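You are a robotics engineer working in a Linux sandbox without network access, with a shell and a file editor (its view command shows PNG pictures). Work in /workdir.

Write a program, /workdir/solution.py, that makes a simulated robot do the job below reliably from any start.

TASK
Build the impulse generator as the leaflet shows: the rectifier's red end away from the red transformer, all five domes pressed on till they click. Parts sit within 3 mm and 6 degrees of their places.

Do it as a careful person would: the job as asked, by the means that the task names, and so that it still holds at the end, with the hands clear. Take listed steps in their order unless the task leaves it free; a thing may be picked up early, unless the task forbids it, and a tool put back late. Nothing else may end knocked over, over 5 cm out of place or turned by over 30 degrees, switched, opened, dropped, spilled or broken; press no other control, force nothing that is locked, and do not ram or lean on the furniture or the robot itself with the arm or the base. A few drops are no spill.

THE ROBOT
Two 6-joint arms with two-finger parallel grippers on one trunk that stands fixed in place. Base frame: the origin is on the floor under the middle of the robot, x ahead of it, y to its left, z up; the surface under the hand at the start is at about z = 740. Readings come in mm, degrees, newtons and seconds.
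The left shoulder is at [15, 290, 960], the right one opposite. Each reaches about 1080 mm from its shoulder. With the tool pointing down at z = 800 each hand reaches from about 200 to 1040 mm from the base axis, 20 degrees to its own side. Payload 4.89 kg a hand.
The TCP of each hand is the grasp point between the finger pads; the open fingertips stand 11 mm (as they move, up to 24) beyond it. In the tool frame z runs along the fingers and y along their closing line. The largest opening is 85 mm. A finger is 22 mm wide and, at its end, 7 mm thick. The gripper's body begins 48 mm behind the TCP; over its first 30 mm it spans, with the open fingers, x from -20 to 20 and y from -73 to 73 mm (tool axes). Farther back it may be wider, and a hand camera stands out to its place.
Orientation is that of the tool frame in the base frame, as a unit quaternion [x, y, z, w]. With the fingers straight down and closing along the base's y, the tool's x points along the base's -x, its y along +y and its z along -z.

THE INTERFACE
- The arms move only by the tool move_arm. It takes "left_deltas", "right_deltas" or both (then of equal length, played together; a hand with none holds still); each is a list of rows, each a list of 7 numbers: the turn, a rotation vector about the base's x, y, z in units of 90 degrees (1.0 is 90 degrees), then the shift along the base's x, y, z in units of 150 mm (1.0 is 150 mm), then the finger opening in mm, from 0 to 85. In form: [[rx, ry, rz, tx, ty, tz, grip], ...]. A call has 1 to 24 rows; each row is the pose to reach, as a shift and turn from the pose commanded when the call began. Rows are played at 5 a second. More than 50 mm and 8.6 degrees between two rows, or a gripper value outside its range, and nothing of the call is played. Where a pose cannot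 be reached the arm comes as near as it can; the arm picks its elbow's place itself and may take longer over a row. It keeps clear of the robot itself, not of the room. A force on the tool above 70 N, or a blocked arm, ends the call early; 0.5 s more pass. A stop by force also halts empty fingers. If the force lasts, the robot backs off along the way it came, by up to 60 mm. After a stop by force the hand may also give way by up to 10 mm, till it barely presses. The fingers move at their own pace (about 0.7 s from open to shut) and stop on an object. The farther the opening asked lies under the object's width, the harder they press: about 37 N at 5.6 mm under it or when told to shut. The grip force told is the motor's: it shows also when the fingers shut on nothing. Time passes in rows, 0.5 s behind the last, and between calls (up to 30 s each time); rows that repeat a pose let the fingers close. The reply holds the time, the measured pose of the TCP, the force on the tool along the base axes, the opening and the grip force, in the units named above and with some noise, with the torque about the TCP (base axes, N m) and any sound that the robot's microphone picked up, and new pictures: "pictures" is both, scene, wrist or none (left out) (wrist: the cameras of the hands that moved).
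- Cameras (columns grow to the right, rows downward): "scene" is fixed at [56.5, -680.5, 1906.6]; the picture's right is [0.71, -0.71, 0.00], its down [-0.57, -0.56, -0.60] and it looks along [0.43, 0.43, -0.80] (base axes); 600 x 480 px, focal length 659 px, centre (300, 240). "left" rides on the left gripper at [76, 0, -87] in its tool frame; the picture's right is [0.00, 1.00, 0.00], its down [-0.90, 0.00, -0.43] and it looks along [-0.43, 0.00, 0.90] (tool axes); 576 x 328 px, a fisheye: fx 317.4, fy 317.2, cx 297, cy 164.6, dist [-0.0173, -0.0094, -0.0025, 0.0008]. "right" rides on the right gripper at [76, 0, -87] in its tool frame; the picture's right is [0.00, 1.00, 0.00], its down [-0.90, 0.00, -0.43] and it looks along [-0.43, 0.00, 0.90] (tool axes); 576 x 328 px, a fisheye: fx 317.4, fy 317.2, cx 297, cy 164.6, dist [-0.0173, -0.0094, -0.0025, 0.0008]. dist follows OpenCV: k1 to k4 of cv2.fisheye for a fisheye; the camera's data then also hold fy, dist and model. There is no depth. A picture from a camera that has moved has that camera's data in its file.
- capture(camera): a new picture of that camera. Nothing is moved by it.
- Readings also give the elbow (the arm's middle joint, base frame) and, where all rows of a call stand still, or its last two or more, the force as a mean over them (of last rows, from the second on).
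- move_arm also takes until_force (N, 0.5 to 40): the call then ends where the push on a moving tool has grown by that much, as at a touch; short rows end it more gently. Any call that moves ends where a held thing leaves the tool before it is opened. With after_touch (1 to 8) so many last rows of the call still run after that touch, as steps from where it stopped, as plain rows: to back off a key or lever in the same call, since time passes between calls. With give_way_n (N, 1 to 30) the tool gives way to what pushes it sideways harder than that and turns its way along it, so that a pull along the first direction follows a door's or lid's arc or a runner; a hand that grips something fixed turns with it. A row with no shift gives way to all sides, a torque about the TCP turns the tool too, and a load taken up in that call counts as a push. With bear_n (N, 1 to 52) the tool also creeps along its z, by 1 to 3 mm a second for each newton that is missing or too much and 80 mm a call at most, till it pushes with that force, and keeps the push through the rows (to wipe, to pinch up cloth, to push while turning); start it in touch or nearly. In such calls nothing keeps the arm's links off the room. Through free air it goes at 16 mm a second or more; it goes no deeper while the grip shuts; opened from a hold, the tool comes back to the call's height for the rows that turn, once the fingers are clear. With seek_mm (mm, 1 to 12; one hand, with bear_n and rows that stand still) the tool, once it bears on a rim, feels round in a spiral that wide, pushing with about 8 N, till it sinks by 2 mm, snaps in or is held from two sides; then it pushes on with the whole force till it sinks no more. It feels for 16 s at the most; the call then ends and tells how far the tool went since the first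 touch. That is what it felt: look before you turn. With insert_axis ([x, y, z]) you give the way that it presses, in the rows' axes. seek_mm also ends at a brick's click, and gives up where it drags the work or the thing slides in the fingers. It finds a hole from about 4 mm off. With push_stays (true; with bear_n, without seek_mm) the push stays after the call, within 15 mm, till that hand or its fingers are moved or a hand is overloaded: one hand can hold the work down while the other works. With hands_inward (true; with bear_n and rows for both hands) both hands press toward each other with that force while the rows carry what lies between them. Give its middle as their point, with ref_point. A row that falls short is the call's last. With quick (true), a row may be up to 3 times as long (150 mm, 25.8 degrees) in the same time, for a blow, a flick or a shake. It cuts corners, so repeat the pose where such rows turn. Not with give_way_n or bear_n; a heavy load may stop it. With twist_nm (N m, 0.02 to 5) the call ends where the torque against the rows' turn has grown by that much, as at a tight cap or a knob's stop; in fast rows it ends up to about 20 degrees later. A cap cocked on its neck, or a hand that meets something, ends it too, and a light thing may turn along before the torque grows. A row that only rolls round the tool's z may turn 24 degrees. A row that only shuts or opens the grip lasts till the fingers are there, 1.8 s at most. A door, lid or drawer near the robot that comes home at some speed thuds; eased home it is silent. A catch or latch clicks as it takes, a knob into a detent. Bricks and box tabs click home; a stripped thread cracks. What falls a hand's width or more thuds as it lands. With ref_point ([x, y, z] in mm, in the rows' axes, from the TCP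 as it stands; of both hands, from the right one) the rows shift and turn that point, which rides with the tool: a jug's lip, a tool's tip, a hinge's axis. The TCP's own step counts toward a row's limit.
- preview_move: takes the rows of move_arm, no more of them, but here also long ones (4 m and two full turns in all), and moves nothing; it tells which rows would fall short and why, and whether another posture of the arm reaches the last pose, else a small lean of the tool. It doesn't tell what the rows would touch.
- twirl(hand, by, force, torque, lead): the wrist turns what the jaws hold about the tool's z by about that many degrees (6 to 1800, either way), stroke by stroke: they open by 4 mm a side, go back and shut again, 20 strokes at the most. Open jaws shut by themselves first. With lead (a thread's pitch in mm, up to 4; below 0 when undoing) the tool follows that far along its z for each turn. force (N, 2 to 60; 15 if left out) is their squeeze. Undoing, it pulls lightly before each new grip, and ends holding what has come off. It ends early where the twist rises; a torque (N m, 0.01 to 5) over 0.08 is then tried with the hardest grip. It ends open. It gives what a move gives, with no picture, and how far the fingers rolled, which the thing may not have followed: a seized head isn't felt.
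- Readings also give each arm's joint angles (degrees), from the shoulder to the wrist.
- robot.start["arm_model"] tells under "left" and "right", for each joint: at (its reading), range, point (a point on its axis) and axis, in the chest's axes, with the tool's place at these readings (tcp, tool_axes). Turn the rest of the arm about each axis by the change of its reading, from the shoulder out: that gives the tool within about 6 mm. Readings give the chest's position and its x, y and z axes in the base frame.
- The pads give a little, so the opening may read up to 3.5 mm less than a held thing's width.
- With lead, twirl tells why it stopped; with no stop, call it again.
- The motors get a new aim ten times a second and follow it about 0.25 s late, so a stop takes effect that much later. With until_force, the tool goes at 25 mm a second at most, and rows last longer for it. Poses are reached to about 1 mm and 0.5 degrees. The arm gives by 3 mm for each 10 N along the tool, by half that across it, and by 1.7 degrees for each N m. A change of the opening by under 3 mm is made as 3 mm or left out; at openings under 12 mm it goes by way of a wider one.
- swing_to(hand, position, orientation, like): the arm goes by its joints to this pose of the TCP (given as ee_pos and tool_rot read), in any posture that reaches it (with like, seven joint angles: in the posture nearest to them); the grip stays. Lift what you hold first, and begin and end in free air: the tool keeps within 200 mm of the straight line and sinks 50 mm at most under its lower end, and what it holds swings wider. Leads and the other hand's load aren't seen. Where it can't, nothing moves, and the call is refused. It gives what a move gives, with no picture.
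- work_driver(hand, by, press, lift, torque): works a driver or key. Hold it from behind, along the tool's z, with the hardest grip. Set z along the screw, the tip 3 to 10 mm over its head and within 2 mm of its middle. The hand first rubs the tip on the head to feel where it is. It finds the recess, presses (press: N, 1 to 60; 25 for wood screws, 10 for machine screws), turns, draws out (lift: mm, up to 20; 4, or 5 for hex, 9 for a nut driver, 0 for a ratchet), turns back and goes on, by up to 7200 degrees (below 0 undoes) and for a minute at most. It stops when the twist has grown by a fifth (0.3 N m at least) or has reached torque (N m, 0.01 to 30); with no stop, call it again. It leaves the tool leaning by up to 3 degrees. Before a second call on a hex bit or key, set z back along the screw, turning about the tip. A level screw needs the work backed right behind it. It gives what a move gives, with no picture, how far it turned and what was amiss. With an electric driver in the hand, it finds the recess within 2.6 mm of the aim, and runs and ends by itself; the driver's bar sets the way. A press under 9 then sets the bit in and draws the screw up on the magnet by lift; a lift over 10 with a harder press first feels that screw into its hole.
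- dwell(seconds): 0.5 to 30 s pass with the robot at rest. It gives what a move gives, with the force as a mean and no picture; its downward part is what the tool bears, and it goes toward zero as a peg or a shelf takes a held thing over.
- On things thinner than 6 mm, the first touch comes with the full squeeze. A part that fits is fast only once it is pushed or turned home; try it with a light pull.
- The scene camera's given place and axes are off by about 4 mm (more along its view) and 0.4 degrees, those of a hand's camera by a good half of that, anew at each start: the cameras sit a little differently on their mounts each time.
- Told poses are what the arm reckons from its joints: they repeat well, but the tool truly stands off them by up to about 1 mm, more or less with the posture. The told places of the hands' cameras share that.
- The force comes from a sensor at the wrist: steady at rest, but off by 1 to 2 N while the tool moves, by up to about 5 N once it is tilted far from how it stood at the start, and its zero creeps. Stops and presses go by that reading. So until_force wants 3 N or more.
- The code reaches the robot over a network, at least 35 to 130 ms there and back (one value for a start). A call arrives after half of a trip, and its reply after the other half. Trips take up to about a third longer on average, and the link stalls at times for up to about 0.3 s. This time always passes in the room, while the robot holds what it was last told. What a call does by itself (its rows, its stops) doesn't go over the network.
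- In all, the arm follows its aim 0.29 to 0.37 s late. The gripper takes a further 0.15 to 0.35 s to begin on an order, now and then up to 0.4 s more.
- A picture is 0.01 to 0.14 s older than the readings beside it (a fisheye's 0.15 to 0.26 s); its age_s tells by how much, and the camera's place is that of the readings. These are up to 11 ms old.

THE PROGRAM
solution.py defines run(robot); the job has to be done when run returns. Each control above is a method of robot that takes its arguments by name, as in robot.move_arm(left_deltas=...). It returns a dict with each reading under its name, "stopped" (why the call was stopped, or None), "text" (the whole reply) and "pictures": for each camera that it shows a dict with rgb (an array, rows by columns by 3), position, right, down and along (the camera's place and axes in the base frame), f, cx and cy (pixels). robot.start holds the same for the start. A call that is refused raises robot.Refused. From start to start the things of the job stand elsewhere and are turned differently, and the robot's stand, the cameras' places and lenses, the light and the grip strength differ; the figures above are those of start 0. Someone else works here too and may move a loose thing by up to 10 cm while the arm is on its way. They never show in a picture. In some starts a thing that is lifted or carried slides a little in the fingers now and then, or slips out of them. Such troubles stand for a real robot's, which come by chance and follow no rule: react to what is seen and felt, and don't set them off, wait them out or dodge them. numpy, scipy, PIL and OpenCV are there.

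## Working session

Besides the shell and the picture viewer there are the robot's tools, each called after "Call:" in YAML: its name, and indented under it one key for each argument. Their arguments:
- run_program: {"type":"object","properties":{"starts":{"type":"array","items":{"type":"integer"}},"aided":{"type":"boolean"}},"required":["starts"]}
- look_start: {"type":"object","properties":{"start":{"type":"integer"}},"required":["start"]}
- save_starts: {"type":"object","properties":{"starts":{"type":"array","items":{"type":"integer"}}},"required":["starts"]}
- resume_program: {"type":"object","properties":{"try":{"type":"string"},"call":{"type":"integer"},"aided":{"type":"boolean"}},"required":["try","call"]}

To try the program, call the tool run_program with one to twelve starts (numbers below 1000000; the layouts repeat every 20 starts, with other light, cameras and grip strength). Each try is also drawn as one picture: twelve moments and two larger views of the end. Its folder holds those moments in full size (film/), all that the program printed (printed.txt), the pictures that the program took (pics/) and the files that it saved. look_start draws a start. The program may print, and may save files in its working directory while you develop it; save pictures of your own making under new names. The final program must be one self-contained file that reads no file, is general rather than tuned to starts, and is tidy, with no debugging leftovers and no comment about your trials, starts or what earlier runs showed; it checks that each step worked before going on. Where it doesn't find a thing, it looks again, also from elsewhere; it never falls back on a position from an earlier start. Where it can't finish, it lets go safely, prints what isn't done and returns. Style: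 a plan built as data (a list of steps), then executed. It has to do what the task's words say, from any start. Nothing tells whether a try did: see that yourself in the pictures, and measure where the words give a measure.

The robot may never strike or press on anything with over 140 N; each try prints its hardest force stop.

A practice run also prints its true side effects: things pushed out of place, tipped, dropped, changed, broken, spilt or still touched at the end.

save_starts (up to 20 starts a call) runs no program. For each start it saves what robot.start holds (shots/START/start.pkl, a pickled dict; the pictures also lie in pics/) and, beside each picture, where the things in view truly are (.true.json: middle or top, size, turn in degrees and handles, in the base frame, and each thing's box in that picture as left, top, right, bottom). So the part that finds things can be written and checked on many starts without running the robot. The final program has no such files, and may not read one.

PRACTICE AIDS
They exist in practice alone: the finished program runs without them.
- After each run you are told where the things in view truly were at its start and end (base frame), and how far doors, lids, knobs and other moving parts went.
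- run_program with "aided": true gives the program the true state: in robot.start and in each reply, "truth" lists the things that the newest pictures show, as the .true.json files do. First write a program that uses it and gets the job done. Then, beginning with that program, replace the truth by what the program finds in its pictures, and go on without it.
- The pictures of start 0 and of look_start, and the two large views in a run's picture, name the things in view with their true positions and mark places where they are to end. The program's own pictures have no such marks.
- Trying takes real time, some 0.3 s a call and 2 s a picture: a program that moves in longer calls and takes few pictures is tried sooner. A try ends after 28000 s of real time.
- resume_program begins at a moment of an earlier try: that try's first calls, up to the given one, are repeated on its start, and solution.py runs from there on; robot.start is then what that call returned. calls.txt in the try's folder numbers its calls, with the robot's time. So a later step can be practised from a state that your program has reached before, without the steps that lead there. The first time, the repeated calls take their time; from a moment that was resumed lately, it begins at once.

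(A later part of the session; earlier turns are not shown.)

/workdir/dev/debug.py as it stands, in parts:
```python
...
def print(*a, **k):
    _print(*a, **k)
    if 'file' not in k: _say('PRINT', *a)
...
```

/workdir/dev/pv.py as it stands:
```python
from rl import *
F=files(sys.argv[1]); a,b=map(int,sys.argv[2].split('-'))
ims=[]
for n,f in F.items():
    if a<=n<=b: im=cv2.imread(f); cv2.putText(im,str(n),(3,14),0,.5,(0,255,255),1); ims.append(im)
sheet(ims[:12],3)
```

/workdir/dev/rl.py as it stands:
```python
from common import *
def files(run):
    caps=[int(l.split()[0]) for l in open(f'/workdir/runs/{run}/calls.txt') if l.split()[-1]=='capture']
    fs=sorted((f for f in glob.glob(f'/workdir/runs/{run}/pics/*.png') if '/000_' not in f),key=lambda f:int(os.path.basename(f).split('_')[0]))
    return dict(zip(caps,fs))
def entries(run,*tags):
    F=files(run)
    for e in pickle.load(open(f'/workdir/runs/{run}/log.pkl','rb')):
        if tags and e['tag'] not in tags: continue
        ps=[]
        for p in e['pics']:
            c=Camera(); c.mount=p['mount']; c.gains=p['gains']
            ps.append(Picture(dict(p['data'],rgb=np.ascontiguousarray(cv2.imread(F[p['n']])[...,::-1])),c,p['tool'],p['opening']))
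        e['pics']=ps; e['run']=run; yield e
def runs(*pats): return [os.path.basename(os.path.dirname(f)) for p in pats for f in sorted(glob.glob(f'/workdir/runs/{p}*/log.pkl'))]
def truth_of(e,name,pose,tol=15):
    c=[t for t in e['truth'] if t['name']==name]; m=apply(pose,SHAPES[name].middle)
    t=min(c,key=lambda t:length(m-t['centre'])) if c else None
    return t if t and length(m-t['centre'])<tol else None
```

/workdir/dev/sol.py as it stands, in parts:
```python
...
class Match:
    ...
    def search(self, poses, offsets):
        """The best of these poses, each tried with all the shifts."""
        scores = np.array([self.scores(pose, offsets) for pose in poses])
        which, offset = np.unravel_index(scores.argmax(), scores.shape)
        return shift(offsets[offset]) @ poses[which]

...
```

```bash
cd /workdir; ls -d runs/010*; for s in 22 26 29 30 32 34; do ls runs/010_start$s 2>/dev/null | head -5; tail -2 runs/010_start$s/log.txt 2>/dev/null| cut -c1-150; done; free -m; dmesg 2>/dev/null | tail -5; cat /sys/fs/cgroup/memory.max /sys/fs/cgroup/memory.events 2>/dev/null; cut -c1-220 runs/010_start31/log.txt | grep -v "touch\|lower.*True" | head -50
```

```text
runs/010_start20
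runs/010_start22
runs/010_start23
runs/010_start25
runs/010_start26
runs/010_start27
runs/010_start28
runs/010_start29
runs/010_start30
runs/010_start31
runs/010_start32
runs/010_start34
log.txt
pics
printed.txt
solution.py
log.txt
pics
printed.txt
solution.py
[41 75s] stock 18/18 cpu 108 plate [644.5   9.9 754. ] [('yello', 774, 239, 787), ('blue ', 640, 449, 787), ('suppo', 487, 161, 787), ('tail ', 834, 4
[41 75s] STEP fit the support insulator at brown cpu 116
log.txt
pics
printed.txt
solution.py
[41 75s] stock 18/18 cpu 30 plate [ 645.5 -139.4  754. ] [('yello', 488, 171, 787), ('blue ', 502, 260, 787), ('suppo', 787, -137, 787), ('tail ', 767
[41 75s] STEP fit the support insulator at brown cpu 38
log.txt
pics
printed.txt
solution.py
[41 74s] stock 18/18 cpu 28 plate [545.1  10.4 754. ] [('yello', 370, 330, 787), ('blue ', 387, 229, 787), ('suppo', 787, 221, 787), ('tail ', 592, 36
[41 74s] STEP fit the support insulator at brown cpu 36
log.txt
pics
printed.txt
solution.py
[41 73s] stock 18/18 cpu 29 plate [645.8  10.2 754. ] [('yello', 617, 389, 787), ('blue ', 756, 260, 787), ('suppo', 784, 52, 787), ('tail ', 834, 299
[41 73s] STEP fit the support insulator at brown cpu 37
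log.txt
pics
printed.txt
solution.py
[41 75s] stock 18/18 cpu 114 plate [694.8  59.3 754. ] [('yello', 770, 278, 787), ('blue ', 826, 473, 787), ('suppo', 824, 133, 787), ('tail ', 892, 3
[41 75s] STEP fit the support insulator at brown cpu 123
               total        used        free      shared  buff/cache   available
Mem:            3984         305        3737          13         130        3678
Swap:              0           0           0
[41 76s] stock 18/18 cpu 110 plate [644.8  59.4 754. ] [('yello', 500, 151, 787), ('blue ', 890, 423, 787), ('suppo', 778, 104, 787), ('tail ', 645, 318, 787), ('conne', 474, 241, 757), ('conne', 547, 326, 757), ('conne'
[41 76s] STEP fit the support insulator at brown cpu 118
[45 84s]   close green resistor [585.7  16.8 763. ] moved 1.3 like 0.63 err [-0.3 -0.2  0. ] yaw -0.5 tilt 0.0/0
[48 96s]    stop text: stopped in row 5 (right hand): the force on the tool changed by as much as was asked; the commanded pose now lies on the row's line, as far along as the tool got
[48 96s] PRINT fit the support insulator at brown: the fingers met something on their way to the green resistor
[76 148s]   sits False off seat [0. 0. 0.] like 0.00 err [-83.2 -44.5  20. ] yaw 22.0 tilt 0.0/0
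[76 148s] stock 18/18 cpu 23 plate [644.8  59.4 754. ] [('yello', 500, 151, 787), ('blue ', 890, 422, 787), ('suppo', 778, 104, 787), ('tail ', 645, 318, 787), ('conne', 515, 428, 757), ('conne', 474, 241, 757), ('conne'
[80 188s]   close green resistor [606.8  -5.1 763. ] moved 1.4 like 0.61 err [-0.2 -0.1  0. ] yaw 0.4 tilt 0.0/54
[84 200s]   picked green resistor by right [615.5  -1.8 780.3] yaw 19 off 0 open 17.9 hold [ 9.3  0.  17.3]
[86 205s]   hold green resistor shift [-0.5  0.2  0.1] turn [-0.  0. -0.] like 0.58 open 17.6 err [0.2 0.7 0. ] yaw 0.2 tilt 0.4/64 | before err [-0.3  0.5  0.1] yaw 0.2 tilt 0.4/64
[96 228s]   close support insulator [777.5 103.5 787. ] moved 0.4 like 0.51 err [-0.5 -0.5  0. ] yaw -3.0 tilt 0.0/0
[100 238s]   picked support insulator by left [776.8 104.  815.3] yaw -30 off 0 open 37.6 hold [-1.1 -0.  75.3]
[102 242s]   hold support insulator shift [-0.7 -0.9 -0.2] turn [ 0.  -0.  -1.9] like 0.70 open 37.6 err [ 0.5 -0.   0.2] yaw -1.1 tilt 0.4/0 | before err [-0.2  1.  -0. ] yaw -3.1 tilt 0.4/0
[109 255s]   sits True off seat [0.3 0.2 0. ] like 0.43 err [-0.2 -0.2  0. ] yaw -1.6 tilt 0.0/0
[109 255s] STEP fit the blue capacitor at blue cpu 166
[111 260s]   close blue capacitor [891.4 422.4 787. ] moved 0.9 like 0.49 err [0.4 0.4 0. ] yaw 1.4 tilt 0.0/0
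[115 270s]   picked blue capacitor by left [891.4 422.9 815.1] yaw 20 off 0 open 36.0 hold [-0.1 -0.  75.1]
[118 277s]   hold blue capacitor shift [ 0.  -0.7 -0.1] turn [ 0.   0.  -2.3] like 0.76 open 36.0 err [-0.1 -0.3  0.9] yaw 0.4 tilt 0.3/0 | before err [0.4 0.2 0.8] yaw -1.9 tilt 0.3/0
[125 290s]   sits True off seat [ 0.2 -0.2  0. ] like 0.43 err [-0.2 -0.   0. ] yaw -0.4 tilt 0.0/0
[125 290s] STEP fit the tail resistor at white cpu 167
[127 296s]   close tail resistor [645.6 318.  787. ] moved 0.8 like 0.73 err [-0.4 -1.   0. ] yaw -2.5 tilt 0.0/0
[131 306s]   picked tail resistor by left [645.7 317.9 815.2] yaw 10 off 0 open 33.1 hold [ 0.1 -0.  75.2]
[132 310s]    ! stopped in row 14 (left hand): the held thing left the tool; the commanded pose is now the measured one heard: thud
[132 310s] PRINT fit the tail resistor at white: the left arm was stopped: stopped in row 14 (left hand): the held thing left the tool; the commanded pose is now the measured one
[159 357s]   sits False off seat [0. 0. 0.] like 0.00 err [  60.9 -202.6   48. ] yaw -16.0 tilt 0.0/93
[167 398s] stock 16/16 cpu 40 plate [644.8  59.4 754. ] [('yello', 496, 154, 787), ('tail ', 775, -394, 787), ('conne', 474, 241, 757), ('conne', 547, 326, 757), ('conne', 784, 356, 757), ('conne', 515, 428, 757), ('conn
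[169 427s]   close tail resistor [ 774.6 -393.7  787. ] moved 0.0 like 0.28 err [ 245.6 -550.7   28. ] yaw -15.5 tilt 0.0/93
[169 427s] PRINT fit the tail resistor at white: the tail resistor is not where it was
[197 478s]   sits False off seat [0. 0. 0.] like 0.00 err [  60.9 -202.6   48. ] yaw -16.0 tilt 0.0/93
[206 523s] stock 16/16 cpu 44 plate [644.8  59.4 754. ] [('yello', 496, 153, 787), ('tail ', 799, -393, 787), ('conne', 474, 241, 757), ('conne', 515, 428, 757), ('conne', 784, 355, 757), ('conne', 547, 326, 757), ('conn
[209 558s]   close tail resistor [ 808.2 -401.7  787. ] moved 12.6 like 0.41 err [ 279.2 -558.7   28. ] yaw -11.1 tilt 0.0/93
[214 569s] PRINT fit the tail resistor at white: the fingers missed the tail resistor
[242 620s]   sits False off seat [0. 0. 0.] like 0.00 err [  60.9 -202.6   48. ] yaw -16.0 tilt 0.0/93
[287 793s] stock 15/16 cpu 100 plate [644.8  59.4 754. ] [('yello', 496, 154, 787), ('conne', 474, 241, 757), ('conne', 548, 326, 757), ('conne', 515, 428, 757), ('conne', 784, 355, 757), ('conne', 644, 410, 757), ('rect
[287 793s] PRINT fit the tail resistor at white: no tail resistor is to be seen
[315 872s]   sits False off seat [0. 0. 0.] like 0.00 err [  60.9 -202.6   48. ] yaw -16.0 tilt 0.0/93
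[323 916s] stock 16/16 cpu 40 plate [644.8  59.4 754. ] [('yello', 496, 154, 787), ('tail ', 799, -393, 787), ('conne', 474, 241, 757), ('conne', 784, 355, 757), ('conne', 515, 428, 757), ('conne', 547, 326, 757), ('conn
[325 943s]   close tail resistor [ 799.1 -393.3  787. ] moved 0.0 like 0.31 err [ 270.1 -550.3   28. ] yaw -11.3 tilt 0.0/93
[325 943s] PRINT fit the tail resistor at white: the tail resistor is not where it was
[353 993s]   sits False off seat [0. 0. 0.] like 0.00 err [  60.9 -202.6   48. ] yaw -16.0 tilt 0.0/93
[386 1122s] stock 15/16 cpu 94 plate [644.8  59.4 754. ] [('yello', 496, 154, 787), ('conne', 474, 241, 757), ('conne', 515, 428, 757), ('conne', 548, 326, 757), ('conne', 784, 355, 757), ('conne', 644, 410, 757), ('rect
[386 1122s] PRINT fit the tail resistor at white: no tail resistor is to be seen
[386 1122s] PRINT Stopping: it was tried six times. Not done: fit the tail resistor at white fit the yellow capacitor at yellow fit the connecting cup at red fit the connecting cup at brown fit the connecting cup at blue
[388 1156s] END cpu 515
```

```bash
cd /workdir && sed -n 3,7p runs/010_start31/log.txt | cut -c1-200; sed -n 42,50p runs/010_start31/calls.txt; cat > dev/ev.sh <<'E'
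#!/bin/bash
# events of note in the runs that match
for d in /workdir/runs/$1*; do [ -f $d/log.pkl ] || continue; echo "== $(basename $d) $(tail -1 $d/log.txt)"; python - $d/log.txt <<'P'
import sys,re
for l in open(sys.argv[1]):
    l=l.rstrip(); show='PRINT' in l or '-> False' in l or 'no grip' in l or ('!' in l and 'snap' not in l) or 'NOTE' in l
    m=re.search(r'moved ([\d.]+) like ([\d.]+)',l); show|=bool(m and (float(m[1])>6 or float(m[2])<.45))
    m=re.search(r'hold .* shift \[(.*?)\] turn \[(.*?)\] like ([\d.]+)',l); show|=bool(m and (max(abs(float(x)) for x in m[1].split())>2.3 or max(abs(float(x)) for x in m[2].split())>5 or float(m[3])<.45))
    m=re.search(r'sits (\w+).* like ([\d.]+)',l); show|=bool(m and m[1]=='True' and float(m[2])<.4)
    m=re.search(r'stock (\d+)/(\d+)',l); show|=bool(m and m[1]!=m[2])
    if show and 'is built' not in l: print(l[:215] if 'stock' not in l else l[:40])
P
done
E
bash dev/ev.sh 010_start2; python dev/pv.py 010_start31 42-58
```

```text
[45 84s]   close green resistor [585.7  16.8 763. ] moved 1.3 like 0.63 err [-0.3 -0.2  0. ] yaw -0.5 tilt 0.0/0
[48 96s]    stop text: stopped in row 5 (right hand): the force on the tool changed by as much as was asked; the commanded pose now lies on the row's line, as far along as the tool got
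[48 96s]    touch [ 0.2  0.6 12.8] from goal, F [-0.3  0.1  0.1] open 31.6
[48 96s] PRINT fit the support insulator at brown: the fingers met something on their way to the green resistor
[76 148s]   sits False off seat [0. 0. 0.] like 0.00 err [-83.2 -44.5  20. ] yaw 22.0 tilt 0.0/0
42 78.9 s move_arm
43 79.3 s capture
44 83.7 s move_arm
45 84.1 s capture
46 89.5 s move_arm
47 94.1 s move_arm
48 96.0 s move_arm
49 98.9 s move_arm
50 102.7 s move_arm
== 010_start20 [407 1016s] END cpu 252
== 010_start23 [462 1106s] END cpu 268
[106 226s]   lower blue capacitor -> False at [ 595.  -245.4  835. ] yaw -16 off 0 part [ 595.1 -245.1  807. ]
[206 457s]   lower connecting cup -> False at [ 489.9 -245.2  872.9] yaw -61 off 0 part [ 490.1 -245.5  861.6]
[212 467s]   lower connecting cup -> False at [ 491.  -245.2  872.8] yaw -60 off 0 part [ 491.5 -245.7  861.6]
[218 478s]   lower connecting cup -> False at [ 488.8 -245.4  872.8] yaw -60 off 0 part [ 489.3 -245.7  861.6]
[224 488s]   lower connecting cup -> False at [ 490.3 -244.1  872.7] yaw -60 off 0 part [ 490.4 -244.8  861.6]
[230 498s]   lower connecting cup -> False at [ 490.2 -246.4  872.7] yaw -60 off 0 part [ 490.2 -246.7  861.6]
== 010_start25 [491 1191s] END cpu 246
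[88 207s]   lower support insulator -> False at [594.2 -90.3 834.9] yaw 0 off 0 part [595.4 -89.6 807. ]
[94 219s]   lower support insulator -> False at [595.5 -90.4 834.8] yaw 0 off 0 part [596.5 -89.6 807. ]
[100 230s]   lower support insulator -> False at [593.  -90.5 834.6] yaw 0 off 0 part [594.3 -89.6 807. ]
[106 241s]   lower support insulator -> False at [594.9 -89.3 834.5] yaw 1 off 0 part [595.4 -88.6 807. ]
[112 252s]   lower support insulator -> False at [595.  -91.5 834.5] yaw 0 off 0 part [595.3 -90.8 807. ]
[118 263s]   lower support insulator -> False at [594.6 -90.3 834.4] yaw 2 off 0 part [595.4 -89.9 807. ]
[237 547s]   lower connecting cup -> False at [ 490.7 -195.2  872.8] yaw 28 off 0 part [ 490.6 -194.5  861.6]
[243 558s]   lower connecting cup -> False at [ 491.8 -195.   872.7] yaw 27 off 0 part [ 491.6 -194.3  861.6]
[249 569s]   lower connecting cup -> False at [ 489.7 -195.   872.7] yaw 28 off 0 part [ 489.4 -194.3  861.6]
[255 581s]   lower connecting cup -> False at [ 490.7 -194.   872.7] yaw 27 off 0 part [ 490.3 -193.2  861.6]
[261 591s]   lower connecting cup -> False at [ 490.3 -196.1  872.7] yaw 28 off 0 part [ 490.5 -195.6  861.6]
== 010_start27 [440 1036s] END cpu 218
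[122 278s]   lower tail resistor -> False at [540.1 -44.9 834.9] yaw -43 off 0 part [540.4 -45.  807. ]
[128 289s]   lower tail resistor -> False at [540.8 -45.1 834.8] yaw -43 off 0 part [541.4 -45.  807. ]
== 010_start28 [421 1100s] END cpu 269
[78 241s]   lower support insulator -> False at [ 644.4 -138.2  835.6] yaw -43 off 0 part [ 644.4 -140.1  807. ]
[84 252s]   lower support insulator -> False at [ 646.  -139.   835.6] yaw -44 off 0 part [ 645.7 -140.   807. ]
```

View /workdir/pics/m.png

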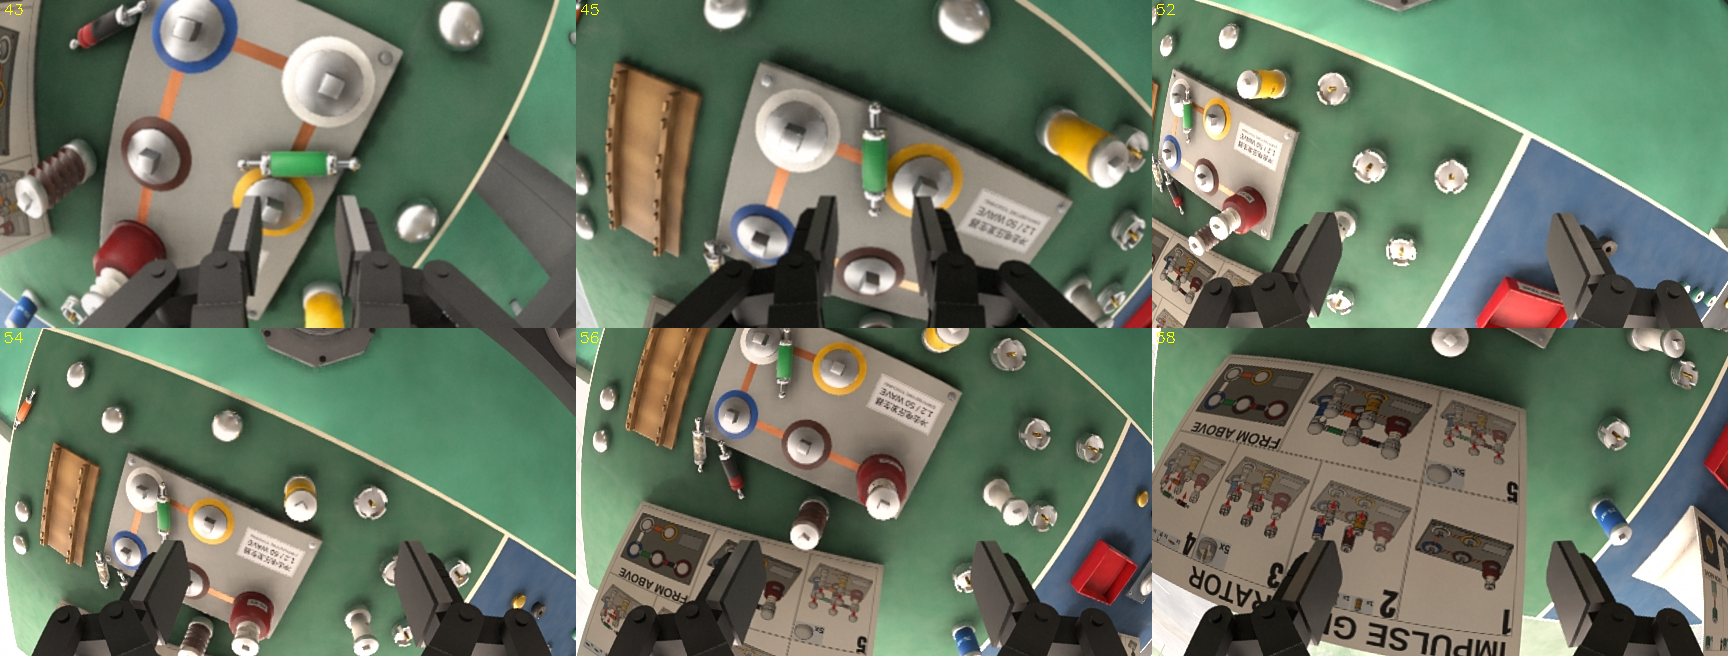

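```bash
cd /workdir && ls && wc -l src/*.py dev/*.py && cat src/00_base.py src/10_picture.py
```

```text
all_true.txt
dev
pics
runs
shots
solution.py
src
start0
tools_m.py
   125 src/00_base.py
   109 src/10_picture.py
   292 src/20_shapes.py
   129 src/30_fit.py
   205 src/40_find.py
   121 src/50_hand.py
   161 src/60_plan.py
    95 src/70_bench.py
   423 src/80_job.py
    15 dev/c1.py
    32 dev/cam.py
    34 dev/collect.py
    34 dev/common.py
   107 dev/debug.py
    11 dev/e1.py
    38 dev/e2.py
    40 dev/e3.py
    16 dev/m1.py
    46 dev/m2.py
    46 dev/m3.py
    36 dev/m4.py
    49 dev/meas.py
     9 dev/mont.py
    11 dev/ov.py
     6 dev/pv.py
    19 dev/rl.py
  1660 dev/sol.py
    18 dev/t_close.py
    10 dev/t_find.py
    11 dev/t_hold.py
    37 dev/t_plan.py
    10 dev/t_plate.py
    18 dev/t_spark.py
    30 dev/t_stats.py
    13 dev/t_stick.py
    27 dev/t_stick2.py
     4 dev/v1.py
    14 dev/v10.py
     9 dev/v11.py
     6 dev/v2.py
    11 dev/v3.py
    11 dev/v4.py
    12 dev/v5.py
    17 dev/v6.py
     8 dev/v7.py
    10 dev/v8.py
     6 dev/v9.py
    42 dev/xlib.py
  4193 total
"""Build the impulse generator: columns, cups, sticks and domes, in the leaflet's order.

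Lengths are in mm, angles in degrees, forces in N. A pose is a 4 x 4 matrix.
"""
import itertools
import math
from collections import Counter
from dataclasses import dataclass
from functools import cached_property

import cv2
import numpy as np
from scipy.spatial import cKDTree
from scipy.spatial.transform import Rotation

# ------------------------------------------------------------------ geometry

X, Y, Z = np.eye(3)


def shift(vector):
    pose = np.eye(4)
    pose[:3, 3] = vector
    return pose


def turn(vector):
    """The pose turned by this rotation vector."""
    pose = np.eye(4)
    pose[:3, :3] = cv2.Rodrigues(np.radians(np.asarray(vector, float)))[0]
    return pose


def rotation_vector(pose):
    return Rotation.from_matrix(pose[:3, :3]).as_rotvec(degrees=True)


def nudge(six):
    """The pose for three shifts and three turns."""
    return shift(six[:3]) @ turn(six[3:6])


def inverse(pose):
    return np.linalg.inv(pose)


def angle_between(first, second):
    return length(rotation_vector(first @ inverse(second)))


def apply(pose, points):
    return np.asarray(points) @ pose[:3, :3].T + pose[:3, 3]


def place_of(pose):
    return pose[:3, 3]


def at_height(pose, height):
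    return shift(Z * (height - pose[2, 3])) @ pose


def heading(vector):
    return math.degrees(math.atan2(vector[1], vector[0]))


def length(vectors):
    return np.linalg.norm(vectors, axis=-1)


def unit(vectors):
    return vectors / (length(vectors)[..., None] + 1e-12)


def wrap(angle, period=360):
    return (angle + period / 2) % period - period / 2


def swing(start, end):
    """The rotation vector of the least turn from one unit vector to another."""
    axis = np.cross(start, end)
    return unit(axis) * math.degrees(math.atan2(length(axis), start @ end))


def tool_pose(place, yaw=0.0, lean=0.0, roll=0.0):
    """Fingers down, turned by yaw; lean swings them away from the camera, roll sideways."""
    return shift(place) @ turn(Z * yaw) @ turn(Y * (180 - lean)) @ turn(X * roll)


def yaw_and_swing(tool):
    """Splits a tool's orientation into a yaw and a swing away from straight down."""
    off = swing(-Z, tool[:3, 2])
    return heading(-(turn(-off) @ tool)[:3, 0]), off


def between(start, end, share):
    """A tool pose on the way between two; the yaw never goes round the back."""
    (yaw0, off0), (yaw1, off1) = yaw_and_swing(start), yaw_and_swing(end)
    place = place_of(start) + share * (place_of(end) - place_of(start))
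    off = off0 + share * (off1 - off0)
    return shift(place) @ turn(off) @ tool_pose((0, 0, 0), yaw0 + share * (yaw1 - yaw0))


def fingertip(opening):
    """How far the fingertips stand beyond the TCP."""
    return float(np.interp(opening, (18, 30, 42, 60, 85), (24, 23.3, 22.1, 18.8, 10.6)))


def finger_boxes(opening, closed=None):
    """The fingers and their links as boxes (low corner, high corner) in the tool frame.

    With closed, the boxes hold all that the fingers sweep between the two openings.
    """
    closed = opening if closed is None else closed
    inner, outer, tip = closed / 2, opening / 2, fingertip(closed)
    one_side = [((-11, inner, tip - 32), (11, outer + 7.5, tip)),
                ((-14, inner, tip - 44), (14, outer + 18, tip - 32)),
                ((-20, inner, -50), (20, outer + 32, tip - 44)),
                ((-20, 0, -95), (20, max(62, outer + 32), -43))]
    boxes = np.array(one_side, float)
    mirrored = boxes.copy()
    mirrored[:, :, 1] = -boxes[:, ::-1, 1]
    return np.concatenate([boxes, mirrored])



# ------------------------------------------------------------------ pictures

TABLE_TINT = np.exp([-0.40, 0.0, -0.18])    # the table's red, green and blue in white light
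PAINTS = {                                  # ranges of hue, saturation and value
    'table': ((125, 175), (0.19, 0.55), (12, 300)),
    'grey': ((0, 360), (-1, 0.17), (45, 300)),
    'black': ((0, 360), (-1, 0.2), (-9, 105)),
    'yellow': ((35, 64), (0.45, 2), (45, 300)),
    'brass': ((30, 62), (0.19, 0.68), (45, 300)),
    'pale brass': ((22, 64), (0.12, 0.6), (60, 300)),
    'glass': ((0, 360), (-1, 0.24), (55, 300)),
    'blue': ((195, 240), (0.35, 2), (25, 300)),
    'red': ((-20, 9), (0.4, 2), (35, 300)),
    'brown': ((-25, 20), (0.13, 0.75), (15, 190)),
    'orange': ((10, 27), (0.45, 2), (60, 300)),
    'green': ((120, 143), (0.38, 2), (35, 300)),
    'wood': ((20, 42), (0.33, 0.75), (35, 300)),
}


class Camera:
    """What is learnt about a hand's camera: its mount's error and its colour cast."""

    def __init__(self):
        self.mount = np.zeros(6)
        self.gains = np.ones(3, np.float32)

    def balance(self, pictures):
        pixels = np.concatenate([p.smooth[::3, ::3].reshape(-1, 3) for p in pictures]) + 4
        tint = pixels / pixels[:, 1:2]
        table = ((tint[:, 0] > 0.55) & (tint[:, 0] < 0.83) & (tint[:, 2] > 0.68)
                 & (tint[:, 2] < 0.95) & (pixels[:, 1] > 40) & (pixels[:, 1] < 170))
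        if table.any():
            self.gains = (TABLE_TINT / np.median(tint[table], axis=0)).astype(np.float32)


class Picture:
    """A fisheye picture from a hand, with the tool's pose and opening at that time."""

    def __init__(self, data, camera, tool, opening):
        self.data, self.camera, self.tool, self.opening = data, camera, tool, opening
        self.paints = {}
        self.smooth = cv2.GaussianBlur(data['rgb'].astype(np.float32), (0, 0), 0.7)
        left, _, right = np.linalg.svd(np.array([data['right'], data['down'], data['along']]).T)
        self.told = shift(data['position'])
        self.told[:3, :3] = left @ right

    @property
    def pose(self):
        return self.told @ nudge(self.camera.mount)

    def project(self, points):
        data = self.data
        x, y, z = np.moveaxis(apply(inverse(self.pose), points), -1, 0)
        radius = np.hypot(x, y) + 1e-9
        angle = np.arctan2(radius, z)
        scale = angle * np.polyval([*data['dist'][::-1], 1], angle * angle) / radius
        return np.stack([data['cx'] + data['f'] * scale * x,
                         data['cy'] + data['fy'] * scale * y], -1)

    def shows(self, points, pixels=None):
        """Which points lie inside the picture and not behind the fingers."""
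        pixels = self.project(points) if pixels is None else pixels
        inside = ((pixels > 4) & (pixels < np.array(self.smooth.shape[1::-1]) - 5)).all(-1)
        to_tool = inverse(self.tool)
        eye = apply(to_tool, place_of(self.pose))
        rays = apply(to_tool, points[inside]) - eye + 1e-9
        free = np.ones(len(rays), bool)
        for low, high in finger_boxes(self.opening):
            first, second = (low - 0.7 - eye) / rays, (high + 0.7 - eye) / rays
            enter, leave = np.minimum(first, second).max(1), np.maximum(first, second).min(1)
            free &= (enter > leave) | (enter > 1)
        inside[inside] = free
        return inside

    def colours(self, pixels):
        return sample(self.smooth, pixels) * self.camera.gains

    @cached_property
    def grain(self):
        """At each pixel, the edge's direction (its angle doubled), whatever its contrast."""
        dx, dy = (cv2.Sobel(self.smooth, -1, k, 1 - k, scale=1 / 8) for k in (1, 0))
        xx, xy, yy = (dx * dx).sum(2), (dx * dy).sum(2), (dy * dy).sum(2)
        return np.dstack([xx - yy, 2 * xy]) / (xx + yy + 6.0 ** 2)[..., None]

    def paint(self, name):
        """For each pixel, how well it fits this paint (0 to 255)."""
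        if name not in self.paints:
            hue, saturation, value = cv2.split(self.hsv)
            (hue_from, hue_to), (pale, deep), (dark, bright) = PAINTS[name]
            middle, half = (hue_from + hue_to) / 2, (hue_to - hue_from) / 2
            inside = [(half - np.abs(wrap(hue - middle))) / 6 if half < 180 else 1 + 0 * hue,
                      (saturation - pale) / 0.07, (deep - saturation) / 0.07,
                      (value - dark) / 16, (bright - value) / 16]
            self.paints[name] = (255 * np.clip(np.min(inside, axis=0) + 0.5, 0, 1)).astype(np.uint8)
        return self.paints[name]

    @cached_property
    def hsv(self):
        return cv2.cvtColor(self.smooth * self.camera.gains + 4, cv2.COLOR_RGB2HSV)


def sample(image, pixels):
    """The image's values at these places, between its pixels too."""
    grid = pixels.reshape(-1, pixels.shape[-2], 2).astype(np.float32)
    values = cv2.remap(image, grid, None, cv2.INTER_LINEAR, borderMode=cv2.BORDER_REPLICATE)
    return values.reshape(pixels.shape[:-1] + image.shape[2:])
```

```bash
cd /workdir && cat src/20_shapes.py src/30_fit.py
```

```text
# ------------------------------------------------------------------ the kit

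def ring(radius, height, spacing=1.6):
    """Points on a circle about the z axis, each with its direction, as rows of six."""
    count = 4 * math.ceil(math.pi * radius / spacing / 2)
    angles = (np.arange(count) + 0.5) * 2 * math.pi / count
    cos, sin = np.cos(angles), np.sin(angles)
    return np.column_stack([radius * cos, radius * sin, height + 0 * cos, -sin, cos, 0 * cos])


def line(start, end, spacing=1.6, margin=0.0):
    start, end = np.array(start, float), np.array(end, float)
    way, span = unit(end - start), length(end - start) - 2 * margin
    count = math.ceil(span / spacing)
    steps = margin + (np.arange(count) + 0.5) * span / count
    return np.column_stack([start + steps[:, None] * way, np.tile(way, (count, 1))])


def frame_of(half_x, half_y, height, spacing):
    corners = [(half_x * a, half_y * b, height) for a, b in ((1, 1), (-1, 1), (-1, -1), (1, -1))]
    return np.vstack([line(corners[k - 1], corners[k], spacing, 4) for k in range(4)])


def block(low, high, spacing):
    """Points that fill a box, its faces included."""
    steps = [np.linspace(a, b, math.ceil((b - a) / spacing) + 1) for a, b in zip(low, high)]
    return np.array(list(itertools.product(*steps)))


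def moved(curve, pose):
    return np.column_stack([apply(pose, curve[:, :3]), curve[:, 3:] @ pose[:3, :3].T])


def fourfold(*curves):
    return np.vstack([moved(curve, turn(Z * 90 * k)) for curve in curves for k in range(4)])


def arc(radius, middle, half_height, angles, paint):
    return [(radius * math.cos(math.radians(a)), middle + half_height * math.sin(math.radians(a)),
             paint) for a in angles]


class Shape:
    """A turned part. Its outline runs from the foot's middle to the top's as (r, z, paint).

    It may have a square stud (half width, foot, top), four slots (half width, floor, rim,
    inner radius) and another shape that shows through it.
    """

    def __init__(self, outline, creases, square=None, slots=None, inside=None):
        self.outline = np.array([point[:2] for point in outline], float)
        self.square, self.slots, self.inside = square, slots, inside
        self.radius = self.outline[:, 0].max()
        self.foot, self.top = self.outline[:, 1].min(), self.outline[:, 1].max()
        curves = [np.zeros((0, 6))] + [ring(*crease) for crease in creases]
        if square:
            half, foot, self.top = square
            curves.append(fourfold(line((half, -half, self.top), (half, half, self.top), 0.6, 0.7),
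                                   line((half, -half, foot), (half, half, foot), 0.6, 0.7),
                                   line((half, half, foot), (half, half, self.top), 0.6, 0.7)))
        if slots:
            half, floor, rim, inner = slots
            near, far = (math.sqrt(r * r - half * half) for r in (inner, self.radius))
            curves = [curve[~self.in_slot(curve[:, :3], 0.5)] for curve in curves]
            for side in (-half, half):
                curves.append(fourfold(line((near, side, rim), (far, side, rim), 0.4, 0.5),
                                       line((near, side, floor), (near, side, rim), 1.2, 1),
                                       line((far, side, floor), (far, side, rim), 1.2, 1)))
        self.creases = np.vstack(curves)
        self.middle = Z * (self.foot + self.top) / 2
        section = np.zeros((int(4 * (self.top - self.foot)) + 9, int(4 * self.radius) + 9), np.uint8)
        cv2.fillPoly(section, [np.rint(4 * (self.outline - (0, self.foot - 1))).astype(int)], 1)
        self.section = cv2.erode(section, np.ones((5, 5), np.uint8))
        pieces = [(line((*start[:2], 0), (*end[:2], 0)), end[2])
                  for start, end in zip(outline, outline[1:])]
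        self.rims = np.vstack([piece[:, [0, 1, 4, 3]] * (1, 1, 1, -1) for piece, _ in pieces])
        self.rim_paints = [paint for piece, paint in pieces for _ in piece]
        self.paints = sorted({*self.rim_paints, *(inside.paints if inside else ())} - {''})

    def in_slot(self, points, margin=0.0):
        half, floor, _, inner = self.slots
        across = np.abs(points[..., :2])
        return ((across.min(-1) < half + margin) & (across.max(-1) > inner / 2)
                & (points[..., 2] > floor - margin))

    def contains(self, points):
        rows = np.clip(np.rint(4 * (points[..., 2] - self.foot + 1)), 0, len(self.section) - 1)
        columns = np.minimum(np.rint(4 * length(points[..., :2])), self.section.shape[1] - 1)
        solid = self.section[rows.astype(int), columns.astype(int)] > 0
        if self.slots:
            solid &= ~self.in_slot(points, 0.4)
        if self.square:
            half, foot, top = self.square
            solid |= ((np.abs(points[..., :2]).max(-1) < half - 0.3)
                      & (points[..., 2] > foot - 1) & (points[..., 2] < top - 0.3))
        return solid

    def unhidden(self, points, eye):
        """Which of the shape's own points the eye sees."""
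        steps = np.geomspace(1, 90, 36)[:, None, None]
        return ~self.contains(points + steps * unit(eye - points)).any(0)

    def hides(self, points, eye):
        """Which points lie behind the cylinder round the shape."""
        rays = eye - points + 1e-6
        ends = (np.array([[self.foot], [self.outline[:, 1].max()]]) - points[:, 2]) / rays[:, 2]
        enter, leave = np.maximum(ends.min(0), 0), np.minimum(ends.max(0), 1)
        share = np.clip(-(points * rays)[:, :2].sum(1) / length(rays[:, :2]) ** 2, enter, leave)
        return (enter < leave) & (length((points + share[:, None] * rays)[:, :2]) < self.radius + 1)

    def edges(self, eye):
        """The creases and the contour as seen from the eye, all in the part's own frame."""
        r, z, out, up = self.rims[self.rims[:, 2] > 0.1].T
        cos = (r - up * (eye[2] - z) / out) / (length(eye[:2]) + 1e-6)
        r, z, out, up, cos = (v[np.abs(cos) < 1] for v in (r, z, out, up, cos))
        curves = [self.creases]
        for sign in (-1, 1):
            angle = math.atan2(eye[1], eye[0]) + sign * np.arccos(cos)
            points = np.column_stack([r * np.cos(angle), r * np.sin(angle), z])
            normals = np.column_stack([out * np.cos(angle), out * np.sin(angle), up])
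            contour = np.column_stack([points, unit(np.cross(normals, eye - points))])
            curves.append(contour[~self.in_slot(points)] if self.slots else contour)
        curves = np.vstack(curves)
        curves = curves[self.unhidden(curves[:, :3], eye)]
        return np.vstack([curves, self.inside.edges(eye)]) if self.inside else curves

    @cached_property
    def skin(self):
        """Points on the surface, their normals and their paints."""
        points, normals, paints = [], [], []
        for (r, z, out, up), paint in zip(self.rims[::2], self.rim_paints[::2]):
            around = ring(max(r, 0.1), z, 3.5)[:, :3]
            if self.slots:
                around = around[~self.in_slot(around)]
            points.append(around)
            normals.append(out * unit(around * (1, 1, 0)) + up * Z)
            paints += [paint] * len(around)
        return np.vstack(points), np.vstack(normals), np.array(paints)

    @cached_property
    def hull(self):
        return np.vstack([self.skin[0], self.creases[::2, :3]])

    def patches(self, eye):
        """The painted surface points that face the eye, and their paints."""
        points, normals, paints = self.skin
        facing = ((normals * unit(eye - points)).sum(1) > 0.45) & (paints != '')
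        facing[facing] = self.unhidden(points[facing], eye)
        both = [(points[facing], paints[facing])] + ([self.inside.patches(eye)] if self.inside else [])
        return tuple(np.concatenate(lists) for lists in zip(*both))


class DomeShape(Shape):
    """A smooth cap on a short cylinder: its contour is that of an ellipsoid."""

    def __init__(self, radius=21, skirt=9, top=24):
        self.axes, self.centre = np.array([radius, radius, top - skirt], float), skirt * Z
        super().__init__([(0, 0, ''), (radius, 0, 'grey'), (radius, skirt, '')]
                         + arc(radius, skirt, top - skirt, (15, 30), '')
                         + arc(radius, skirt, top - skirt, (45, 60, 75, 90), 'grey'), [(radius, 0)])

    def edges(self, eye):
        toward = (eye - self.centre) / self.axes
        near = 1 / length(toward)
        contour = moved(ring(math.sqrt(1 - near * near), near, 0.06), turn(swing(Z, unit(toward))))
        contour = contour * np.tile(self.axes, 2) + np.r_[self.centre, 0, 0, 0]
        contour[:, 3:] = unit(contour[:, 3:])
        rest = super().edges(eye)
        return np.vstack([contour[contour[:, 2] > self.centre[2]],
                          rest[rest[:, 2] < self.centre[2]]])


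class Board:
    """A flat-sided thing: a rim that shows on the sides away from the eye, marks and a hull."""

    def __init__(self, rim, marks, hull):
        self.rim, self.marks, self.hull = rim, np.vstack([np.zeros((0, 6)), *marks]), hull

    def edges(self, eye):
        outward = np.cross(self.rim[:, 3:], Z)
        return np.vstack([self.marks, self.rim[((eye - self.rim[:, :3]) * outward).sum(1) < 0]])

    def hides(self, points, eye):
        return np.zeros(len(points), bool)


def column_shape(paint, radius):
    outline = [(0, 0, ''), (20, 0, 'grey'), (20, 18, ''), (radius, 18, ''), (radius, 76, paint),
               (17, 76, ''), (17.1, 84, ''), (0, 84, 'grey')]
    return Shape(outline, [(20, 0), (20.2, 18), (17, 76), (17.1, 84)], square=(4.9, 84, 94))


def stick_shape(*bands, inside=None):
    """A stick along z; the bands give the paint up to each height of its barrel."""
    ball = arc(4.25, 41.4, 4.25, range(-50, 91, 20), 'grey')
    tail = [(r, -z, paint) for r, z, paint in ball[::-1]]
    barrel = [(9, z, paint) for z, paint in bands]
    outline = tail + [(2.6, -27.1, ''), (8.4, -27.1, '')] + barrel + [(2.6, 27.1, '')] + ball
    return Shape(outline, [(8.4, -27.1)] + [(9, z) for z, _ in bands], inside=inside)


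# The plate's frame lies in the middle of its top face.
PLATE_HALF, PLATE_THICK = (95, 150), 14
POSTS = {'red': (50, 105), 'brown': (50, 0), 'blue': (50, -105),
         'white': (-55, -105), 'yellow': (-55, 0)}
TRACKS = [('red', 'brown'), ('brown', 'blue'), ('blue', 'white'), ('white', 'yellow')]


def post(colour, height=0.0):
    return np.array([*POSTS[colour], height], float)


def plate_shape():
    marks = [moved(ring(33, 0.3, 2.5), shift(post(colour))) for colour in list(POSTS)[1:]]
    for first, second in TRACKS:
        side = 4.5 * np.cross(Z, unit(post(second) - post(first)))
        marks += [line(post(first, 0.2) + sign * side, post(second, 0.2) + sign * side, 2.5, 36)
                  for sign in (-1, 1)]
    x, y = PLATE_HALF
    return Board(frame_of(x, y, 0, 6), marks, block((-x, -y, 0), (x, y, 0), 4))


def rack_shape():
    rails = [block((-95, side - 3.5, 12), (95, side + 3.5, 28), 4) for side in (-35, 35)]
    return Board(frame_of(95, 55, 8, 4), [], np.vstack([block((-95, -55, 8), (95, 55, 8), 4), *rails]))


def leaflet_shape(half=210, run=143, rise=265):
    """A tent; its frame lies in the middle of the front foot. The hull has a margin."""
    corners = [(0, -half, 0), (0, half, 0), (run, half, rise), (run, -half, rise)]
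    shares = np.linspace(0, 1, 34)
    face = [block((run * s - 10, -half - 30, rise * s), (run * s - 10, half + 30, rise * s), 9)
            for s in shares]
    sides = [block((run * s, y, rise * s), (run * (2 - s), y, rise * s), 9)
             for s in shares for y in (-half - 30, half + 30)]
    return Board(np.zeros((0, 6)), [line(corners[k - 1], corners[k], 5, 4) for k in range(4)],
                 np.vstack(face + sides))


SPARK_BALLS = Shape([point for middle in (-8, 8)
                     for point in arc(5.3, middle, 5.3, range(-90, 91, 30), 'pale brass')], [])
SHAPES = {
    'plate': plate_shape(),
    'rack': rack_shape(),
    'leaflet': leaflet_shape(),
    'socket': Shape([(0, 0, ''), (24, 0, ''), (24, 6, ''), (0, 6, 'grey')],
                    [(33, 0.3), (24, 6)], square=(6.7, 6, 20.5)),
    'transformer': Shape([(0, 0, ''), (32, 0, ''), (32, 4, ''), (30, 4, ''), (30, 42, 'red'),
                          (25, 48, 'red'), (15, 48, 'red'), (15, 82, ''), (17, 82, ''),
                          (17.1, 90, ''), (0, 90, 'grey')],
                         [(17, 82), (17.1, 90)], square=(4.9, 90, 100)),
    'support insulator': column_shape('brown', 18),
    'blue capacitor': column_shape('blue', 18),
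    'tail resistor': column_shape('grey', 13),
    'yellow capacitor': column_shape('yellow', 18),
    'connecting cup': Shape([(0, 0, ''), (21, 0, 'grey'), (21.1, 26, ''), (17.8, 26, 'grey'),
                             (17.8, 13, ''), (2.9, 13, 'grey'), (2.9, 32.5, 'brass'),
                             (1.8, 34, 'brass'), (0, 34, 'brass')],
                            [(21.2, 26), (17.8, 26)], slots=(4.6, 13, 26, 17.8)),
    'rectifier stick': stick_shape((-21, 'grey'), (10, 'black'), (27.3, 'red')),
    'green resistor': stick_shape((-21, 'grey'), (21, 'green'), (27.1, 'grey')),
    'spark gap tube': stick_shape((-21, 'grey'), (21, 'glass'), (27.1, 'grey'), inside=SPARK_BALLS),
    'orange resistor': stick_shape((-21, 'grey'), (21, 'orange'), (27.1, 'grey')),
    'corona dome': DomeShape(),
}
COLUMNS = ('yellow capacitor', 'blue capacitor', 'support insulator', 'tail resistor')
STICKS = ('rectifier stick', 'green resistor', 'orange resistor', 'spark gap tube')
CUP, DOME = 'connecting cup', 'corona dome'


@dataclass(eq=False)
class Thing:
    name: str
    pose: np.ndarray

    @property
    def shape(self):
        return SHAPES[self.name]

    @property
    def middle(self):
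        return apply(self.pose, self.shape.middle)

    @property
    def hull(self):
        return apply(self.pose, self.shape.hull)

    def hides(self, points, eye):
        to_own = inverse(self.pose)
        return self.shape.hides(apply(to_own, points), apply(to_own, eye))


# ------------------------------------------------------------------ fitting a shape to pictures

IN_PLACE = np.zeros((1, 3))


def grid(reach, step, axes=(X, Y)):
    steps = np.arange(-reach, reach + step / 2, step)
    return np.array(list(itertools.product(steps, repeat=len(axes)))) @ np.array(axes)


def outline_in(picture, curves, pose):
    """The curves' pixels and their normals in the picture."""
    pixels = picture.project(apply(pose, curves[:, :3]))
    along = unit(picture.project(apply(pose, curves[:, :3] + 0.1 * curves[:, 3:])) - pixels)
    return pixels, along[:, ::-1] * (-1, 1)


def find_edges(picture, pixels, normals, reach):
    """Seeks an edge across each point; gives where it lies and how much to trust it."""
    steps = np.arange(-reach - 1, reach + 1.01, 0.25)
    colours = picture.colours(pixels[:, None] + steps[:, None] * normals[:, None])
    slope, steps = length(colours[:, 4:] - colours[:, :-4]), steps[3:-3]
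    before, here, after = slope[:, :-2], slope[:, 1:-1], slope[:, 2:]
    merit = (here >= before) * (here > after) * here * np.exp(-0.5 * (steps / reach) ** 2)
    rows, peak = np.arange(len(pixels)), merit.argmax(1)
    before, here, after = before[rows, peak], here[rows, peak], after[rows, peak]
    offset = steps[peak] + 0.125 * (before - after) / np.minimum(before - 2 * here + after, -1e-6)
    trust = (merit[rows, peak] > 0) * here ** 2 / (here ** 2 + 10.0 ** 2)
    return pixels + np.clip(offset, -reach - 1, reach + 1)[:, None] * normals, trust


class Match:
    """Compares a shape with pictures, in which other things may hide it."""

    def __init__(self, shape, pictures, others=()):
        self.shape, self.pictures, self.others = shape, pictures, others

    def seen(self, picture, points):
        shown = picture.shows(points)
        for other in self.others:
            shown &= ~other.hides(points, place_of(picture.pose))
        return shown

    def curves(self, pose):
        """Each picture that shows some of the shape's edges, with these in the shape's frame."""
        for picture in self.pictures:
            curves = self.shape.edges(apply(inverse(pose), place_of(picture.pose)))
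            curves = curves[self.seen(picture, apply(pose, curves[:, :3]))]
            if len(curves):
                yield picture, curves

    def edge_scores(self, pose, offsets=IN_PLACE):
        """For each shift of the pose, how well the pictures' edges follow the shape's (-1 to 1)."""
        total, count = np.zeros(len(offsets)), 0
        for picture, curves in self.curves(pose):
            x, y = outline_in(picture, curves, pose)[1].T
            pixels = picture.project(apply(pose, curves[:, :3]) + offsets[:, None])
            grain = sample(picture.grain, pixels)
            total += grain[..., 0] @ (x * x - y * y) + grain[..., 1] @ (2 * x * y)
            count += len(curves)
        return total / max(count, 40)

    def paint_scores(self, pose, offsets=IN_PLACE):
        """For each shift, how well the shape's paints are borne out (0 to 1)."""
        values = {paint: [np.full((len(offsets), 3), 0.2)] for paint in self.shape.paints}
        for picture in self.pictures:
            points, paints = self.shape.patches(apply(inverse(pose), place_of(picture.pose)))
            points = apply(pose, points)
            shown = self.seen(picture, points)
            for paint in set(paints[shown]):
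                pixels = picture.project(points[shown & (paints == paint)] + offsets[:, None])
                values[paint].append(sample(picture.paint(paint), pixels) / 255)
        shares = np.array([np.hstack(found).mean(1) for found in values.values()])
        return (shares.min(0) + shares.mean(0)) / 2

    def scores(self, pose, offsets=IN_PLACE):
        edges = np.maximum(self.edge_scores(pose, offsets), 0)
        return np.sqrt(edges * self.paint_scores(pose, offsets))

    def likeness(self, pose):
        return self.scores(pose)[0]

    def search(self, poses, offsets):
        """The best of these poses, each tried with all the shifts."""
        scores = np.array([self.scores(pose, offsets) for pose in poses])
        which, offset = np.unravel_index(scores.argmax(), scores.shape)
        return shift(offsets[offset]) @ poses[which]

    def refine(self, pose, give, frame=None, reaches=(3, 2, 1.5, 1.5), cameras=()):
        """Draws the shape's edges onto those of the pictures.

        give holds how far the pose may be off: three shifts and three turns in the frame's axes
        (the shape's own by default). The mounts of the given cameras are corrected along with it.
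        """
        frame = pose if frame is None else frame
        give = np.r_[give, np.tile((2, 2, 2, 0.3, 0.3, 0.3), len(cameras))]
        values = np.concatenate([np.zeros(6), *(camera.mount for camera in cameras)])
        free, rest = np.flatnonzero(give), inverse(frame) @ pose

        def posed(trial):
            for camera, mount in zip(cameras, trial[6:].reshape(-1, 6)):
                camera.mount = mount
            return frame @ nudge(trial) @ rest

        def misses(trial, pairs):
            now = posed(trial)
            return np.concatenate([((picture.project(apply(now, points)) - found) * normals).sum(1)
                                   for picture, points, normals, found, _ in pairs])

        for reach in reaches:
            now, pairs = posed(values), []
            for picture, curves in self.curves(now):
                pixels, normals = outline_in(picture, curves, now)
                pairs.append((picture, curves[:, :3], normals,
                              *find_edges(picture, pixels, normals, reach)))
            if not pairs:
                break
            trust, miss = np.concatenate([pair[4] for pair in pairs]), misses(values, pairs)
            slopes = np.column_stack([misses(values + 0.01 * np.eye(len(values))[k], pairs) - miss
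                                      for k in free]) / 0.01
            step, stiffness = np.zeros(len(free)), give[free] ** -2.0
            for width in np.geomspace(reach, max(reach / 4, 0.45), 6):
                weights = trust / (1 + ((miss + slopes @ step) / width) ** 2)
                step = -np.linalg.solve(slopes.T @ (weights[:, None] * slopes) + np.diag(stiffness),
                                        slopes.T @ (weights * miss) + stiffness * values[free])
            values[free] += step
        return posed(values)
```

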